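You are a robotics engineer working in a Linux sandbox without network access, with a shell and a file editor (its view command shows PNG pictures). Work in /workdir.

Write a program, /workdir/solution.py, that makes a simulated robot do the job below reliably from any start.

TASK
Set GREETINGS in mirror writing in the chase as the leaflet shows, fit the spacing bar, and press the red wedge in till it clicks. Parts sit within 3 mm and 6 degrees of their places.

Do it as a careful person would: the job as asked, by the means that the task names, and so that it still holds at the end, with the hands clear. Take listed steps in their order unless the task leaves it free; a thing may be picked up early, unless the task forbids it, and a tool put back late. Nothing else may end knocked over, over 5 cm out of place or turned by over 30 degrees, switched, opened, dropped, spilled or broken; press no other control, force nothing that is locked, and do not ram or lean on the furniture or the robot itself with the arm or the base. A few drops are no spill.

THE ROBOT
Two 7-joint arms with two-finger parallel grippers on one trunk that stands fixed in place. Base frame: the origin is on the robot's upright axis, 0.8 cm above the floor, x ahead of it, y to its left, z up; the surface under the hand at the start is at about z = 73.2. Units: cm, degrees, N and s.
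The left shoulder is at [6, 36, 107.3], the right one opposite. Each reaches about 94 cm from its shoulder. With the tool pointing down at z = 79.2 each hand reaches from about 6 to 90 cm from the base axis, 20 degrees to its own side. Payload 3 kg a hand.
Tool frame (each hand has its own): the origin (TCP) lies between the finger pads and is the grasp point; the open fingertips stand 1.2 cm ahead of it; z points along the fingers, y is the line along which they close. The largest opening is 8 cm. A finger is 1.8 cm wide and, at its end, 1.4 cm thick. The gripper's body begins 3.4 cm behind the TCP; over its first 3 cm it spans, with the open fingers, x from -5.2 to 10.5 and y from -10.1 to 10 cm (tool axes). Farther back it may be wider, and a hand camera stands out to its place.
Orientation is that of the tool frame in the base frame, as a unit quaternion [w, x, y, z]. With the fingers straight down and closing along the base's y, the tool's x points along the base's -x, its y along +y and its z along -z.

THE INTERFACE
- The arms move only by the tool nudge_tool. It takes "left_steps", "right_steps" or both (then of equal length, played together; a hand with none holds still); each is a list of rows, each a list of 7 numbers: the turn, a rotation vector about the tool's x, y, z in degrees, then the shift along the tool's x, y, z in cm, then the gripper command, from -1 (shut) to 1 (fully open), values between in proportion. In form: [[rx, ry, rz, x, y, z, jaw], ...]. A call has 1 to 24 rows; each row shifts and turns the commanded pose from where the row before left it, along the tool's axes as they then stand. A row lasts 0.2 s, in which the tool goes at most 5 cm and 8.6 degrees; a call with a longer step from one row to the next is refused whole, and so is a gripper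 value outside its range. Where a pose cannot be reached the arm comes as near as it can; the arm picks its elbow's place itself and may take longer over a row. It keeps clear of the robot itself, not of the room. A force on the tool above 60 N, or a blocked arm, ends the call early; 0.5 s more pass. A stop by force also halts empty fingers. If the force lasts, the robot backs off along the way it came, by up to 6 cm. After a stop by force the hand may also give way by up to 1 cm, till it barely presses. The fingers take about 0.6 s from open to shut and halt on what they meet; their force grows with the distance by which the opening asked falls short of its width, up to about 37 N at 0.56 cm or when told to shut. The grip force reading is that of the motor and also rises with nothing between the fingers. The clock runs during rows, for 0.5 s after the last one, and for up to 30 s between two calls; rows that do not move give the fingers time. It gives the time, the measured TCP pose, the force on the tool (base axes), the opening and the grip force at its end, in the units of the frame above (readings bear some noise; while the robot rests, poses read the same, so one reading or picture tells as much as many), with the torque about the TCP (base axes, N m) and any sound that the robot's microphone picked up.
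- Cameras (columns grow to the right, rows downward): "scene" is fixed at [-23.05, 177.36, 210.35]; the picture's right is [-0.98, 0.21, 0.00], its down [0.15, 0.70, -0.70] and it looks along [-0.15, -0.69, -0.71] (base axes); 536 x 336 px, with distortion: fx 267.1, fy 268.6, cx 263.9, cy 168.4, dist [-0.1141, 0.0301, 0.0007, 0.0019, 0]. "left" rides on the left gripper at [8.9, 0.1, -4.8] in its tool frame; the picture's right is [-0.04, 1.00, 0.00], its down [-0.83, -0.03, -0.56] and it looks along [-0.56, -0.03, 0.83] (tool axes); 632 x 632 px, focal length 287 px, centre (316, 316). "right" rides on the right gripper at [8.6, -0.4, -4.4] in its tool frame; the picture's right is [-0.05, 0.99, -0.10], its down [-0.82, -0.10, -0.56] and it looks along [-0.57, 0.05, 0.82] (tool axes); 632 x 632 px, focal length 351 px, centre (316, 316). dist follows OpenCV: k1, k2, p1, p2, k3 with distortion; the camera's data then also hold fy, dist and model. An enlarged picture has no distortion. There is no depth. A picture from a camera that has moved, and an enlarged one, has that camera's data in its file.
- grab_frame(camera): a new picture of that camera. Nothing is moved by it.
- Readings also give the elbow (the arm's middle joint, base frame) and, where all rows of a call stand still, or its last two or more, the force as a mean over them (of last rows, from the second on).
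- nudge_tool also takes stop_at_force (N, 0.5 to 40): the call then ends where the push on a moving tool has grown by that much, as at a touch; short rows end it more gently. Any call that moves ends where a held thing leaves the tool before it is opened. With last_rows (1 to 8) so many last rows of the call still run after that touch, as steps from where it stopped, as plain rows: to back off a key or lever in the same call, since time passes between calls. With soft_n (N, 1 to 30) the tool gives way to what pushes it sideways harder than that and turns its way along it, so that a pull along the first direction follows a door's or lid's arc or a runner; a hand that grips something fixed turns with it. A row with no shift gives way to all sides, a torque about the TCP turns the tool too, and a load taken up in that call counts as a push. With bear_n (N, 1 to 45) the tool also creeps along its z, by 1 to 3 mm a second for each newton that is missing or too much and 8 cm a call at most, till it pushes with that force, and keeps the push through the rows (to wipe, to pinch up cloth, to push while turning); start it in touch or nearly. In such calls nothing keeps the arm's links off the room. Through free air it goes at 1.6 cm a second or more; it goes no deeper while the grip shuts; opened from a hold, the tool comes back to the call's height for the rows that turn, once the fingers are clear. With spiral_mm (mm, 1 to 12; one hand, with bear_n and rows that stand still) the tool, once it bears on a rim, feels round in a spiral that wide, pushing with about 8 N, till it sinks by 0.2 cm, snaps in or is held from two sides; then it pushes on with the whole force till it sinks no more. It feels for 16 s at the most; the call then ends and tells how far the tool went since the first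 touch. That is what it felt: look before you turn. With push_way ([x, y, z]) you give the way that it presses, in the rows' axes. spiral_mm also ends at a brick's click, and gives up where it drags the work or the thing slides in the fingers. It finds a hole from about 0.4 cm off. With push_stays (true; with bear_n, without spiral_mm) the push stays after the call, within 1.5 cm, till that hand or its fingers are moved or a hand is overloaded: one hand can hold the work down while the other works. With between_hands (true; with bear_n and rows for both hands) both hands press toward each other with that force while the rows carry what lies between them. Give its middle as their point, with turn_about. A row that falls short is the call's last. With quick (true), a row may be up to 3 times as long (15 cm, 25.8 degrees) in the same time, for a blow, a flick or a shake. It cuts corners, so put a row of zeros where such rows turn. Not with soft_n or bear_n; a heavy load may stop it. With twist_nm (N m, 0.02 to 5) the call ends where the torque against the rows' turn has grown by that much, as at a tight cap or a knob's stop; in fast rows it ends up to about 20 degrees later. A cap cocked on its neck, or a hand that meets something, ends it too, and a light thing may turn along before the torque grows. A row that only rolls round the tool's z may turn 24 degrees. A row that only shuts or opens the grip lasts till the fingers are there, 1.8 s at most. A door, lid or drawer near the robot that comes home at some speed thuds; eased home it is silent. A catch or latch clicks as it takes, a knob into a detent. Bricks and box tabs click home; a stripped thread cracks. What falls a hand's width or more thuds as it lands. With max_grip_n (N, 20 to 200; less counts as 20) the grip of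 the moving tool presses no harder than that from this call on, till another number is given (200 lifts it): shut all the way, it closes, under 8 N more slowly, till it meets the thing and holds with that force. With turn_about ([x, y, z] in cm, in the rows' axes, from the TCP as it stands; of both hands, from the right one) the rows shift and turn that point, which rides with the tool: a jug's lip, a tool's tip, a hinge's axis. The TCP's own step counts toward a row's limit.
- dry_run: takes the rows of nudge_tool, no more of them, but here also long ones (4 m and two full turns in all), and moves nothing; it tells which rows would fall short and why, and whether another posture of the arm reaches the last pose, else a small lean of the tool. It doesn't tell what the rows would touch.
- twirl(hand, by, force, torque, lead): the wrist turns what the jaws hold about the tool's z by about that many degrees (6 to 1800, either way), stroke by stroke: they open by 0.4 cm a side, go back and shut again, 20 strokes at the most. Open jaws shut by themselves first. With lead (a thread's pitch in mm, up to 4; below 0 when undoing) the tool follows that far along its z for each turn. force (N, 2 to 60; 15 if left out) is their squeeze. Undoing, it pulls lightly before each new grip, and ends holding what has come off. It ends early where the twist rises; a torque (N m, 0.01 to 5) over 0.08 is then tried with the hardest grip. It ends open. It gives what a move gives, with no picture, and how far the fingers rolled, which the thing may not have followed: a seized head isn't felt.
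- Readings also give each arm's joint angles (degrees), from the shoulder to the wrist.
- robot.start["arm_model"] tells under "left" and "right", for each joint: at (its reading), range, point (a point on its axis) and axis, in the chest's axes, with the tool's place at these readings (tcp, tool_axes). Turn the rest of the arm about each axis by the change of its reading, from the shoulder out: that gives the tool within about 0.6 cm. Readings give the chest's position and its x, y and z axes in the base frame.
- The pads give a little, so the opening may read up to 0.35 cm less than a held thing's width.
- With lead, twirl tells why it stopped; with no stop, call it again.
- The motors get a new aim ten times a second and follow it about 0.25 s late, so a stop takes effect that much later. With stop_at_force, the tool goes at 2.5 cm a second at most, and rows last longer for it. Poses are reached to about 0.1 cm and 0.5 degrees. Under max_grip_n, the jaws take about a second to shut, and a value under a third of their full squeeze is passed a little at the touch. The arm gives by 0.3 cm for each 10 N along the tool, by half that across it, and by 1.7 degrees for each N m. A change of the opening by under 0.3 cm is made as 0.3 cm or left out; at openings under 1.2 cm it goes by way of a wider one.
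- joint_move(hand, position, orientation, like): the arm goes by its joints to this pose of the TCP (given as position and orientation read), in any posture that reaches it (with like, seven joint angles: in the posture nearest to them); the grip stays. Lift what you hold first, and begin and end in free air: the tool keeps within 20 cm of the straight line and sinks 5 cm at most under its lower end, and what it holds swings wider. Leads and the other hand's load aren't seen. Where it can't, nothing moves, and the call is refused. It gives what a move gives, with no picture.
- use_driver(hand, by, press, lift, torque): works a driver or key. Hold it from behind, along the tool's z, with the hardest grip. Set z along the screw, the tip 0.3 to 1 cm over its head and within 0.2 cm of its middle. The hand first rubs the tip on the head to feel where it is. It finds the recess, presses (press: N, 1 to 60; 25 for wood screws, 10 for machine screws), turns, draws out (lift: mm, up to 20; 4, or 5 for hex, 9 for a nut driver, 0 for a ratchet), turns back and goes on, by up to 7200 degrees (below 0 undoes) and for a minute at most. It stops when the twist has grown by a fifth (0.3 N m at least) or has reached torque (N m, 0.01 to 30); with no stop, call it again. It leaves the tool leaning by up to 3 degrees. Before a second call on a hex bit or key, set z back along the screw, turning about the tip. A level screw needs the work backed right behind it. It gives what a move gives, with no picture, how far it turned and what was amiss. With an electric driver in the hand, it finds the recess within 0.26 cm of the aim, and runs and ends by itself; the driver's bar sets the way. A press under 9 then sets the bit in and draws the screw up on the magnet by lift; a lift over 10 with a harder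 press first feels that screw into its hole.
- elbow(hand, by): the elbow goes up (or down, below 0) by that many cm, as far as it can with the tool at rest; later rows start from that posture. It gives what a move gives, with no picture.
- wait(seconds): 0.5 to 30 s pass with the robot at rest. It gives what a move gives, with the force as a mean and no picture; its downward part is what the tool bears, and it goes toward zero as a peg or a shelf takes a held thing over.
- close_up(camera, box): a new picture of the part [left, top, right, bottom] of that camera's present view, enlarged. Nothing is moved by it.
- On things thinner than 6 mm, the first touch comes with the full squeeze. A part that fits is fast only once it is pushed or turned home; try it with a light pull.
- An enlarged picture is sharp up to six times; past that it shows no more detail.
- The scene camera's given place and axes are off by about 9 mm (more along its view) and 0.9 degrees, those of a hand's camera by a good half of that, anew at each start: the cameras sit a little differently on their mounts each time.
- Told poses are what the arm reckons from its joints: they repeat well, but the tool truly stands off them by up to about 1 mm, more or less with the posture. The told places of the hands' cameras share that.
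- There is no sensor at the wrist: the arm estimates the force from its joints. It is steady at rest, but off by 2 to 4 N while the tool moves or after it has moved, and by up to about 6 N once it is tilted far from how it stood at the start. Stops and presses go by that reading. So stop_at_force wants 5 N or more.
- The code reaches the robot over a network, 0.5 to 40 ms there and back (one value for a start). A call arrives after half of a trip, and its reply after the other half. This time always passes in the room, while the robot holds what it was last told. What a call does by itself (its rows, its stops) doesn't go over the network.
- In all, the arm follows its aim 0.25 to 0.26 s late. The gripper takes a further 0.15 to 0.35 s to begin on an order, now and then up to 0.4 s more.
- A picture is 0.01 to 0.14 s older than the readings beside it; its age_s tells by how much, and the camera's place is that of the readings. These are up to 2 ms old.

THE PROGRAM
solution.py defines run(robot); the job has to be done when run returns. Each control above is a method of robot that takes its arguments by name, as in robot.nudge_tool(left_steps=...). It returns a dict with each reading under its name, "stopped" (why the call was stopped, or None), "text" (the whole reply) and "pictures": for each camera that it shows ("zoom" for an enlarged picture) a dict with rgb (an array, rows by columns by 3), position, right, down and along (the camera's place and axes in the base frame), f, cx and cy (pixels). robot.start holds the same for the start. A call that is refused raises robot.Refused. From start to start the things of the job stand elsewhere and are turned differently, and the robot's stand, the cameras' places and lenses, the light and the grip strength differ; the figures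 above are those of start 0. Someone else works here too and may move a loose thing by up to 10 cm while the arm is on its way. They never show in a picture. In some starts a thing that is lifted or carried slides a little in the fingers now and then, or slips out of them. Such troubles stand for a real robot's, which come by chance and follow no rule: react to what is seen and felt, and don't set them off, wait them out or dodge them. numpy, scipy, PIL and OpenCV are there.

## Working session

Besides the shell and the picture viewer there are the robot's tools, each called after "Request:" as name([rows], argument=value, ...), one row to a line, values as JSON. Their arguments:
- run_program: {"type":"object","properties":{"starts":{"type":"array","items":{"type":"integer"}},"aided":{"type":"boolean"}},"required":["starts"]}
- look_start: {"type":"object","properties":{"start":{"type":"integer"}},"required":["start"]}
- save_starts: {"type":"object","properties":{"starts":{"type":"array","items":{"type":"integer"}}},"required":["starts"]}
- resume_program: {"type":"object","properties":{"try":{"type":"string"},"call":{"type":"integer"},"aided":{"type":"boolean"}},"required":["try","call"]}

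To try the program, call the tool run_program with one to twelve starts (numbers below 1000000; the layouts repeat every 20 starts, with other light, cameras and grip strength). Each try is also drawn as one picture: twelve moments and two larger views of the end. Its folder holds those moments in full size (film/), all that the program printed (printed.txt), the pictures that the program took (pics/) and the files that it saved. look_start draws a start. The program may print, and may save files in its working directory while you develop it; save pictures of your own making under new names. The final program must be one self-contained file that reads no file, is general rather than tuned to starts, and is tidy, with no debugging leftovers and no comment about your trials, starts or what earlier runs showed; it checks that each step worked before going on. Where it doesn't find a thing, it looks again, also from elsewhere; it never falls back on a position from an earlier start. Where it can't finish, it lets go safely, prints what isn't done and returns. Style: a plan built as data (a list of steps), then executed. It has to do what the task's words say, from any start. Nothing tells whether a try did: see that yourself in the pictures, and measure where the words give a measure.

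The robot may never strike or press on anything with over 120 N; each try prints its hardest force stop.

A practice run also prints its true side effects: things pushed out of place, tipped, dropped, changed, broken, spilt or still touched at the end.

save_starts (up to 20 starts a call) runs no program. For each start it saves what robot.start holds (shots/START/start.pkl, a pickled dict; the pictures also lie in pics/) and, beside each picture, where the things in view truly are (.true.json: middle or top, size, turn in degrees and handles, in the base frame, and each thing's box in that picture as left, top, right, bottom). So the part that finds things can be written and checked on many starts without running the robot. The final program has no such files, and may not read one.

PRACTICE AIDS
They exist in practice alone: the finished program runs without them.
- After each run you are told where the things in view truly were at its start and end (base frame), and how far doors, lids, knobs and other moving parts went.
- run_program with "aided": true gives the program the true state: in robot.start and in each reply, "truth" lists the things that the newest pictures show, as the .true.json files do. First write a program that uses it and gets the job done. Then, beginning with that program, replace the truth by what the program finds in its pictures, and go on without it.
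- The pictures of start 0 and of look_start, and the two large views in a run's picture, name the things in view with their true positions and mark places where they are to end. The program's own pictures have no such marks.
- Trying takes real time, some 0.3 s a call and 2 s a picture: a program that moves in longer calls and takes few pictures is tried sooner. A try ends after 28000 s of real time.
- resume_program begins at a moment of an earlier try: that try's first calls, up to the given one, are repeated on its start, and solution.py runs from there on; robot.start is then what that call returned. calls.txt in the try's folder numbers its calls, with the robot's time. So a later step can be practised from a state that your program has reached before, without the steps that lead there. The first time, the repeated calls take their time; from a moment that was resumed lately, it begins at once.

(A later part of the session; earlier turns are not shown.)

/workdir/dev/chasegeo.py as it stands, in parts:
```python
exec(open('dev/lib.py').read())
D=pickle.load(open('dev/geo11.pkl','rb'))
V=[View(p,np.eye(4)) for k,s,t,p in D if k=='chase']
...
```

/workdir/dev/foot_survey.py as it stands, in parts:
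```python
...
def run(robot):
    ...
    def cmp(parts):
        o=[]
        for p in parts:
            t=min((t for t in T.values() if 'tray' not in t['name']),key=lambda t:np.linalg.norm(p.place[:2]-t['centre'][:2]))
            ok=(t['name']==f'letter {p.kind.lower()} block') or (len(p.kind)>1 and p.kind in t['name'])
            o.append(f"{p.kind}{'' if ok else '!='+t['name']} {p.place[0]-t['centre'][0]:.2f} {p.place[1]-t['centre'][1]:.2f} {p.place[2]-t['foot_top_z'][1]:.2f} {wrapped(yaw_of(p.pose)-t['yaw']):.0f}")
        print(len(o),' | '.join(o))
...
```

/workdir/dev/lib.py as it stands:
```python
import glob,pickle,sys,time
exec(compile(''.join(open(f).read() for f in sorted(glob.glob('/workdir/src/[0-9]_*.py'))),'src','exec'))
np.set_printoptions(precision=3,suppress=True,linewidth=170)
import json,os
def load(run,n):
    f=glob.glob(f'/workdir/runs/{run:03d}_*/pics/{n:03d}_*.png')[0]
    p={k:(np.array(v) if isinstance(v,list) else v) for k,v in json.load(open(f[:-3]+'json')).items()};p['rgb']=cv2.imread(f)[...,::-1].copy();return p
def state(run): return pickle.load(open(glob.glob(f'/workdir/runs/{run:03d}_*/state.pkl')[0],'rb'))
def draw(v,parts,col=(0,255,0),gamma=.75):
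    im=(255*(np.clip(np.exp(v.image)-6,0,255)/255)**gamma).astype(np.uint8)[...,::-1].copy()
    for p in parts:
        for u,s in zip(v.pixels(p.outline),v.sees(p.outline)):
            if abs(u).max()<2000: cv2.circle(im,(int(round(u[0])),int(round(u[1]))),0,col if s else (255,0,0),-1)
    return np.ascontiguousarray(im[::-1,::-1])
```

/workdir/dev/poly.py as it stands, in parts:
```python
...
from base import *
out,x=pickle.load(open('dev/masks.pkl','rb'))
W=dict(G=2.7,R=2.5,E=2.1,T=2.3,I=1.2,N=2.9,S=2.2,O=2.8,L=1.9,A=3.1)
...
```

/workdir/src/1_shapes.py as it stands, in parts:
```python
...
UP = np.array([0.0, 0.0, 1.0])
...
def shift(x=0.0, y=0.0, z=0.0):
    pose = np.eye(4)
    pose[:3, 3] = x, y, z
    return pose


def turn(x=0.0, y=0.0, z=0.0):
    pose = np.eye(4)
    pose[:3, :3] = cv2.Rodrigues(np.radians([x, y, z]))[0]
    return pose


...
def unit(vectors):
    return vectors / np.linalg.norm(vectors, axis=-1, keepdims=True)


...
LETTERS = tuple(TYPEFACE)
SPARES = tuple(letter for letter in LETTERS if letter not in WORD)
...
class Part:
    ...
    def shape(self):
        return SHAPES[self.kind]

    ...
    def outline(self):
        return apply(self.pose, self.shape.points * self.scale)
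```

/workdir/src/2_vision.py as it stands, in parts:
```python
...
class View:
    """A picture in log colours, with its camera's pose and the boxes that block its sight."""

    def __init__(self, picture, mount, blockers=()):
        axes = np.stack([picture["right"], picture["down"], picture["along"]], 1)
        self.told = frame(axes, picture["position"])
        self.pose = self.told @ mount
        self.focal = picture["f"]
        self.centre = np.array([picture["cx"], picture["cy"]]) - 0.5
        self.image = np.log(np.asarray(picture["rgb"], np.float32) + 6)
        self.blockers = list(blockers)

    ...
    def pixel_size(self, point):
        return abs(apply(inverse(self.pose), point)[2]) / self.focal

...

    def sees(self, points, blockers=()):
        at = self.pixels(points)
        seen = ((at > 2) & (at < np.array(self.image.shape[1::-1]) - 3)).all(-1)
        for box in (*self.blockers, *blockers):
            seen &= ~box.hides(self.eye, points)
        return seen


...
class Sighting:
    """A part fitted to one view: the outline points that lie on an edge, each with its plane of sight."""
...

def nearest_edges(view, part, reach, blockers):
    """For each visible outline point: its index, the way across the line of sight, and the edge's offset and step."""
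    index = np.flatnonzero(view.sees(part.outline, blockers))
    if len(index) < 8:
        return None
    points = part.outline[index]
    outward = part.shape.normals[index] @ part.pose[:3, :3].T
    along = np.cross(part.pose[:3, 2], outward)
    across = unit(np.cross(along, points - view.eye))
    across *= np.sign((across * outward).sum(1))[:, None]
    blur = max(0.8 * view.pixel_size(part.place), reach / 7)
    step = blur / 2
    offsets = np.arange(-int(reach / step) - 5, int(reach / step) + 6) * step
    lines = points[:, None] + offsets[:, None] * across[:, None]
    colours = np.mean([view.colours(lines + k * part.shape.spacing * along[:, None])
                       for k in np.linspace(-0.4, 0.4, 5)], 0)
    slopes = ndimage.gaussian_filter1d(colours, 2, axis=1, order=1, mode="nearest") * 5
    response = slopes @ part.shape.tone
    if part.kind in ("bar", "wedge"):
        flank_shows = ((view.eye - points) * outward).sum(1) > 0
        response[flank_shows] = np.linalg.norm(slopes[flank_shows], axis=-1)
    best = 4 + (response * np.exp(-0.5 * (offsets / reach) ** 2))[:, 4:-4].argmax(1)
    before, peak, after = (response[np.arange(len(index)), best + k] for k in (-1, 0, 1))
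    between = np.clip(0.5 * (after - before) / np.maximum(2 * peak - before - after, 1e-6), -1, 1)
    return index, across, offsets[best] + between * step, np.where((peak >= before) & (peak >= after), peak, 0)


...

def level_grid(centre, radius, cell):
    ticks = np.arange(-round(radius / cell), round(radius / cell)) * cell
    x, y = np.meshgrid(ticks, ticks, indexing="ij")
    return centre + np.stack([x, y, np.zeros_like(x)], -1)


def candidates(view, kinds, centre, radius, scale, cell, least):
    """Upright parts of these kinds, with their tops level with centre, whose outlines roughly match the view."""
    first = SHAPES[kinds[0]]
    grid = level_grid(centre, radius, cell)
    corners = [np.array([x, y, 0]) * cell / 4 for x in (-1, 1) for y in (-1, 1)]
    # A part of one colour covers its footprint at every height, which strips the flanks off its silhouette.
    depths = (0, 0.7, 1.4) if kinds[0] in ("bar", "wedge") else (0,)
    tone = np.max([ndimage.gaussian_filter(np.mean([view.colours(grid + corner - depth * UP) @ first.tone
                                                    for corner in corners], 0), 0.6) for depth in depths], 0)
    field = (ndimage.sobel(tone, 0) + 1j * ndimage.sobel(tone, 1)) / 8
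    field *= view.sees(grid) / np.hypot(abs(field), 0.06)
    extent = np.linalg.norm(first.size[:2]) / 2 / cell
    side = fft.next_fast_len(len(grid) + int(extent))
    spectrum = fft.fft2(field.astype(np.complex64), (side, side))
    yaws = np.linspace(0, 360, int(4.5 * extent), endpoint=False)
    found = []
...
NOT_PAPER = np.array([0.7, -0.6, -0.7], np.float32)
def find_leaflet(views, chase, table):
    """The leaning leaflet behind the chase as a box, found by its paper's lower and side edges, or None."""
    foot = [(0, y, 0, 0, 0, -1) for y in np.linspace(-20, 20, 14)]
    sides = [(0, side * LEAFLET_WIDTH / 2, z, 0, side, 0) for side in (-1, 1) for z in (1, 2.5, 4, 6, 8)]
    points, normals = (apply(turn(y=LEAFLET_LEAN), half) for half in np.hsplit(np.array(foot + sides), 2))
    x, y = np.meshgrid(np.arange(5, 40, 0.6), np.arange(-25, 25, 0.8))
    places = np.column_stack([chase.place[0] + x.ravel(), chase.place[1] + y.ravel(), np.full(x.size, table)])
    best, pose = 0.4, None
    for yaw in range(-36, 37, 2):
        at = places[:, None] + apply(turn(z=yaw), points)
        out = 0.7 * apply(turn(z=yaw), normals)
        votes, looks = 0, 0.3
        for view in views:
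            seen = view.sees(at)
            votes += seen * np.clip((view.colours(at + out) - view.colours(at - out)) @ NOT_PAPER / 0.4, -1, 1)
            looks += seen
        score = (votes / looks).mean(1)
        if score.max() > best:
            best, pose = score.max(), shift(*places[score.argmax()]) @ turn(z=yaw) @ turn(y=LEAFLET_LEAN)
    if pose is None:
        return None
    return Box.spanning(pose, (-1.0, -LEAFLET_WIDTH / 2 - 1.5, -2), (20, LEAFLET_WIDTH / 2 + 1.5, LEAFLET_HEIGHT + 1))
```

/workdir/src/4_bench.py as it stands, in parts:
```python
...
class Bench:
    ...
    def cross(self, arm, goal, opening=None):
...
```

View /workdir/out/a.png

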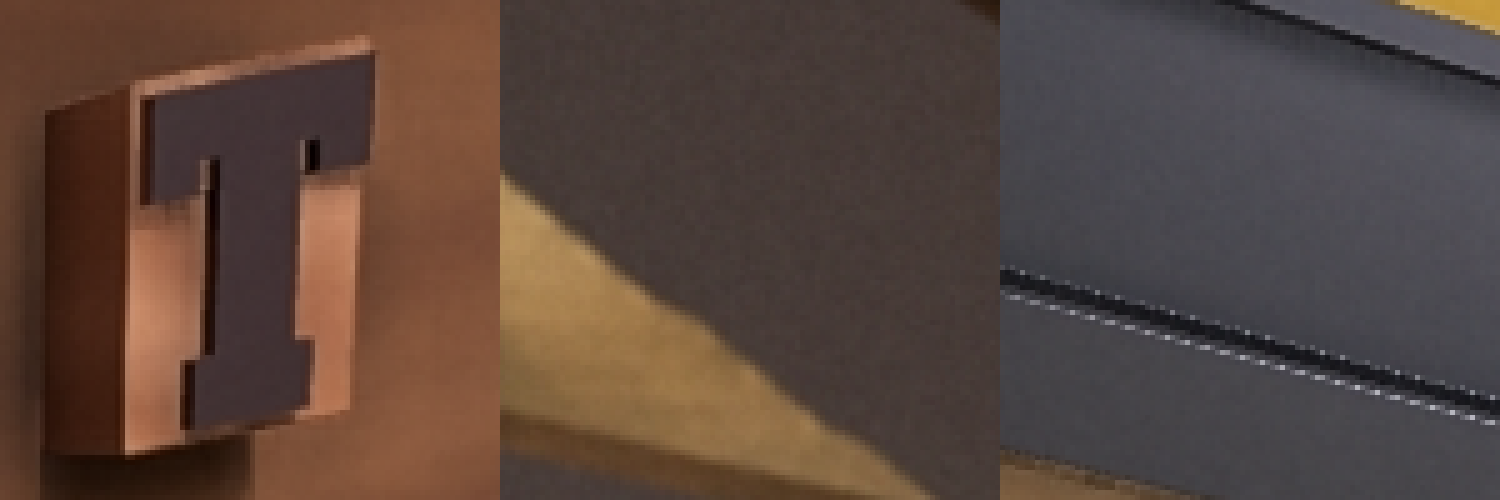

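```bash
cd /workdir; python3 - <<'E'
s=open('src/2_vision.py').read()
i=s.index("def nearest_edges");j=s.index("def level_grid")
s=s[:i]+'''def slopes_across(view, points, across, along, reach, blur, logarithmic):
    """Offsets along short lines across the outline, and how fast the colours change there."""
    half = int(2 * reach / blur) + 5
    offsets = np.arange(-half, half + 1) * blur / 2
    lines = points[:, None] + offsets[:, None] * across[:, None]
    colours = np.mean([view.colours(lines + share * along[:, None]) for share in (-0.33, 0, 0.33)], 0)
    colours = np.log(colours) if logarithmic else colours
    return offsets[4:-4], 5 * ndimage.gaussian_filter1d(colours, 2, axis=1, order=1, mode="nearest")[:, 4:-4]


def best_peaks(offsets, response, spread):
    """Each line's strongest peak near its middle: where it lies and how high it is, or zeros."""
    before, middle, after = response[:, :-2], response[:, 1:-1], response[:, 2:]
    heights = np.where((middle > before) & (middle >= after), np.maximum(middle, 0), 0)
    places = offsets[1:-1] + np.diff(offsets)[0] * (after - before) / np.maximum(4 * middle - 2 * (before + after), 1e-6)
    best = np.arange(len(response)), (heights * np.exp(-0.5 * (offsets[1:-1] / spread) ** 2)).argmax(1)
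    return places[best] * (heights[best] > 0), heights[best]


def nearest_edges(view, part, reach, blockers):
    """For each visible outline point: its index, the way across the line of sight, and the edge's offset and step."""
    index = np.flatnonzero(view.sees(part.outline, blockers))
    if len(index) < 8:
        return None
    points = part.outline[index]
    outward = part.shape.normals[index] @ part.pose[:3, :3].T
    along = np.cross(part.pose[:3, 2], outward) * part.shape.spacing
    across = unit(np.cross(along, points - view.eye))
    across *= np.sign((across * outward).sum(1))[:, None]
    pixel = view.pixel_size(points.mean(0))
    offsets, slopes = slopes_across(view, points, across, along, reach, max(0.8 * pixel, reach / 7), True)
    response = slopes @ part.shape.tone
    if part.kind in ("bar", "wedge"):
        flank_shows = ((view.eye - points) * outward).sum(1) > 0
        response[flank_shows] = np.linalg.norm(slopes[flank_shows], axis=-1)
    offset, strength = best_peaks(offsets, response, reach)
    # Hue tells which edge is the right one, but it is blurred; plain brightness tells exactly where the edge lies.
    blur = max(0.6 * pixel, reach / 7)
    offsets, slopes = slopes_across(view, points + offset[:, None] * across, across, along, 2.5 * blur, blur, False)
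    return index, across, offset + best_peaks(offsets, np.linalg.norm(slopes, axis=-1), 1.3 * blur)[0], strength


def fit(view, guess, reach, slide=1.0, lift=0.0, lean=0.0, grow=0.0, blockers=()):
    """Lays a part's outline on the picture's edges; slide, lift, lean and grow tell how unsure the guess is."""
    part = replace(guess)
    fine = max(1.1 * view.pixel_size(part.place), 0.025)
    stiffness = 1 / np.maximum([slide, slide, lift, *np.radians([lean, lean, 10]), grow], 1e-6)
    total = np.zeros(7)
    for reach in (*np.geomspace(max(reach, 2 * fine), 2 * fine, 5), 2 * fine):
        edges = nearest_edges(view, part, reach, blockers)
        if edges is None:
            return Sighting(part, view, np.zeros((0, 3)), np.zeros((0, 3)), 0.0, 0.0)
        index, across, offset, strength = edges
        points = part.outline[index]
        lever = points - part.place
        slopes = np.column_stack([across, np.cross(lever, across), (lever * across).sum(1)])
        clear = np.clip(strength / 0.04 - 0.5, 0, 1)
        change = np.zeros(7)
        for width in (1.0, 0.5, 0.35, 0.35):
            weight = clear / (1 + ((offset - slopes @ change) / (width * reach)) ** 2) ** 2 / (0.5 * reach) ** 2
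            change = np.linalg.solve(slopes.T * weight @ slopes + np.diag(stiffness ** 2),
                                     slopes.T @ (weight * offset) - stiffness ** 2 * total)
        total += change
        part.pose = shift(*part.place + change[:3]) @ turn(*np.degrees(change[3:6])) @ shift(*-part.place) @ part.pose
        part.scale *= 1 + change[6]
    hits = clear * np.exp(-0.5 * ((offset - slopes @ change) / fine) ** 2)
    rays = unit(points + offset[:, None] * across - view.eye)
    planes = unit(across - rays * (across * rays).sum(1, keepdims=True)) @ view.pose[:3, :3]
    good = hits > 0.5
    return Sighting(part, view, part.shape.points[index[good]], planes[good], hits.mean(),
                    len(index) / len(part.shape.points))


'''+s[j:]
s=s.replace('"""A picture in log colours, with','"""A picture with')
s=s.replace('self.image = np.log(np.asarray(picture["rgb"], np.float32) + 6)','self.image = np.asarray(picture["rgb"], np.float32) + 6')
s=s.replace('''    def sees(self''','''    def tones(self, points, mix):
        return np.log(self.colours(points)) @ mix

    def sees(self''')
s=s.replace("view.colours(grid + corner - depth * UP) @ first.tone","view.tones(grid + corner - depth * UP, first.tone)")
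s=s.replace("(view.colours(at + out) - view.colours(at - out)) @ NOT_PAPER / 0.4","(view.tones(at + out, NOT_PAPER) - view.tones(at - out, NOT_PAPER)) / 0.4")
open('src/2_vision.py','w').write(s)
s=open('dev/lib.py').read().replace("np.exp(v.image)-6","v.image-6");open('dev/lib.py','w').write(s)
E
python3 - <<'E'
exec(open('/workdir/dev/lib.py').read())
S=state(6)
for n in (8,16,24,62,67,71,86):
    v=View(load(6,n),S['mounts']['left']);o=[];ps=[]
    for k,pose,sc in S['loose']:
        if k in LETTERS and k not in SPARES:
            pose=pose.copy();pose[2,3]=75.87;pose[0,3]-=.15
            s=fit(v,Part(k,pose,.955),.25,lift=.01,grow=.1,lean=.1)
            if s.match>.5:o.append(f'{k} {s.match:.2f} {s.part.scale:.3f}');ps.append(s.part)
    print(n,round(v.pixel_size(pose[:3,3]),3),o)
v=View(load(6,8),S['mounts']['left'])
t=time.time();c=candidates(v,LETTERS,np.array([73,18,76.4]),13,1.0,.125,.36);print(time.time()-t)
t=time.time();print([(p.kind,round(s,2).item(),round(fit(v,p,.25,lift=.05,grow=.1,lean=1).match,2).item()) for s,p in c[:50]],time.time()-t)
D=pickle.load(open('dev/geo11.pkl','rb'));x=pickle.load(open('dev/masks.pkl','rb'))[1];m=shift(*x[:3])@turn(*np.degrees(x[3:6]))
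o=[]
for t,p in [(t,p) for k,s_,t,p in D if k=='letter']:
    v=View(p,m);g=Part(t['name'][7].upper(),shift(*t['centre'][:2],t['foot_top_z'][1])@turn(z=t['yaw']));s=fit(v,g,.2,grow=.1);o.append(f'{s.part.kind} {s.match:.2f} {s.part.scale:.3f}')
    if g.kind=='S': o.append('flip %.2f'%fit(v,replace(g,pose=g.pose@turn(z=180)),.2,grow=.1).match)
print(o)
E
```

```text
8 0.056 ['R 0.93 0.963', 'E 0.95 0.952', 'S 0.90 0.956', 'T 0.90 0.980', 'I 0.87 0.965', 'G 0.96 0.952', 'E 0.94 0.944', 'G 0.96 0.951', 'N 0.92 0.960']
16 0.049 ['R 0.92 0.956', 'E 0.90 0.951', 'S 0.94 0.948', 'T 0.94 0.952', 'I 0.98 0.955']
24 0.046 ['R 0.91 0.955', 'E 0.85 0.985', 'S 0.91 0.959', 'T 0.92 0.959', 'I 0.92 0.972', 'G 0.94 0.954', 'E 0.93 0.955', 'G 0.88 0.958', 'N 0.92 0.956']
62 0.108 []
67 0.089 []
71 0.101 ['T 0.81 1.057', 'I 0.90 0.980']
86 0.05 ['R 0.94 0.963', 'E 0.94 0.951', 'S 0.92 0.951', 'T 0.94 0.953', 'I 0.98 0.956']
0.5548105239868164
[('O', 0.94, 0.89), ('G', 0.87, 0.96), ('L', 0.86, 0.97), ('O', 0.85, 0.83), ('I', 0.84, 0.84), ('S', 0.84, 0.91), ('G', 0.83, 0.96), ('E', 0.82, 0.95), ('O', 0.82, 0.77), ('N', 0.8, 0.93), ('E', 0.8, 0.95), ('A', 0.79, 0.78), ('L', 0.79, 0.67), ('T', 0.78, 0.9), ('R', 0.77, 0.94), ('G', 0.77, 0.51), ('L', 0.76, 0.74), ('L', 0.75, 0.68), ('I', 0.74, 0.88), ('I', 0.73, 0.72), ('I', 0.72, 0.82), ('T', 0.72, 0.72), ('I', 0.71, 0.76), ('I', 0.71, 0.61), ('I', 0.7, 0.7), ('I', 0.69, 0.67), ('I', 0.69, 0.55), ('E', 0.67, 0.64), ('T', 0.67, 0.61), ('R', 0.66, 0.71), ('L', 0.66, 0.58), ('L', 0.65, 0.43), ('S', 0.64, 0.41), ('O', 0.63, 0.34), ('T', 0.63, 0.57), ('I', 0.62, 0.48), ('S', 0.61, 0.47), ('S', 0.61, 0.48), ('S', 0.61, 0.42), ('R', 0.59, 0.47), ('E', 0.59, 0.43), ('I', 0.58, 0.4), ('S', 0.58, 0.46), ('I', 0.57, 0.59), ('E', 0.57, 0.52), ('I', 0.57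, 0.48), ('R', 0.56, 0.52), ('G', 0.56, 0.52), ('L', 0.56, 0.44), ('G', 0.56, 0.4)] 0.36920809745788574
['G 0.96 0.999', 'R 0.96 1.003', 'E 0.98 1.002', 'E 0.98 1.000', 'T 0.96 1.005', 'I 1.00 1.005', 'N 0.98 1.005', 'G 0.95 1.001', 'S 0.98 1.002', 'flip 0.71', 'O 0.97 0.948', 'L 0.98 1.074', 'A 0.98 1.082', 'G 0.97 1.001', 'R 0.98 1.004', 'E 0.97 1.003', 'E 0.97 1.001', 'T 0.97 1.006', 'I 0.13 0.984', 'N 0.99 1.006', 'G 0.96 1.002', 'S 0.98 1.003', 'flip 0.70', 'O 0.98 0.948', 'L 0.96 1.077', 'A 0.91 1.083']
```

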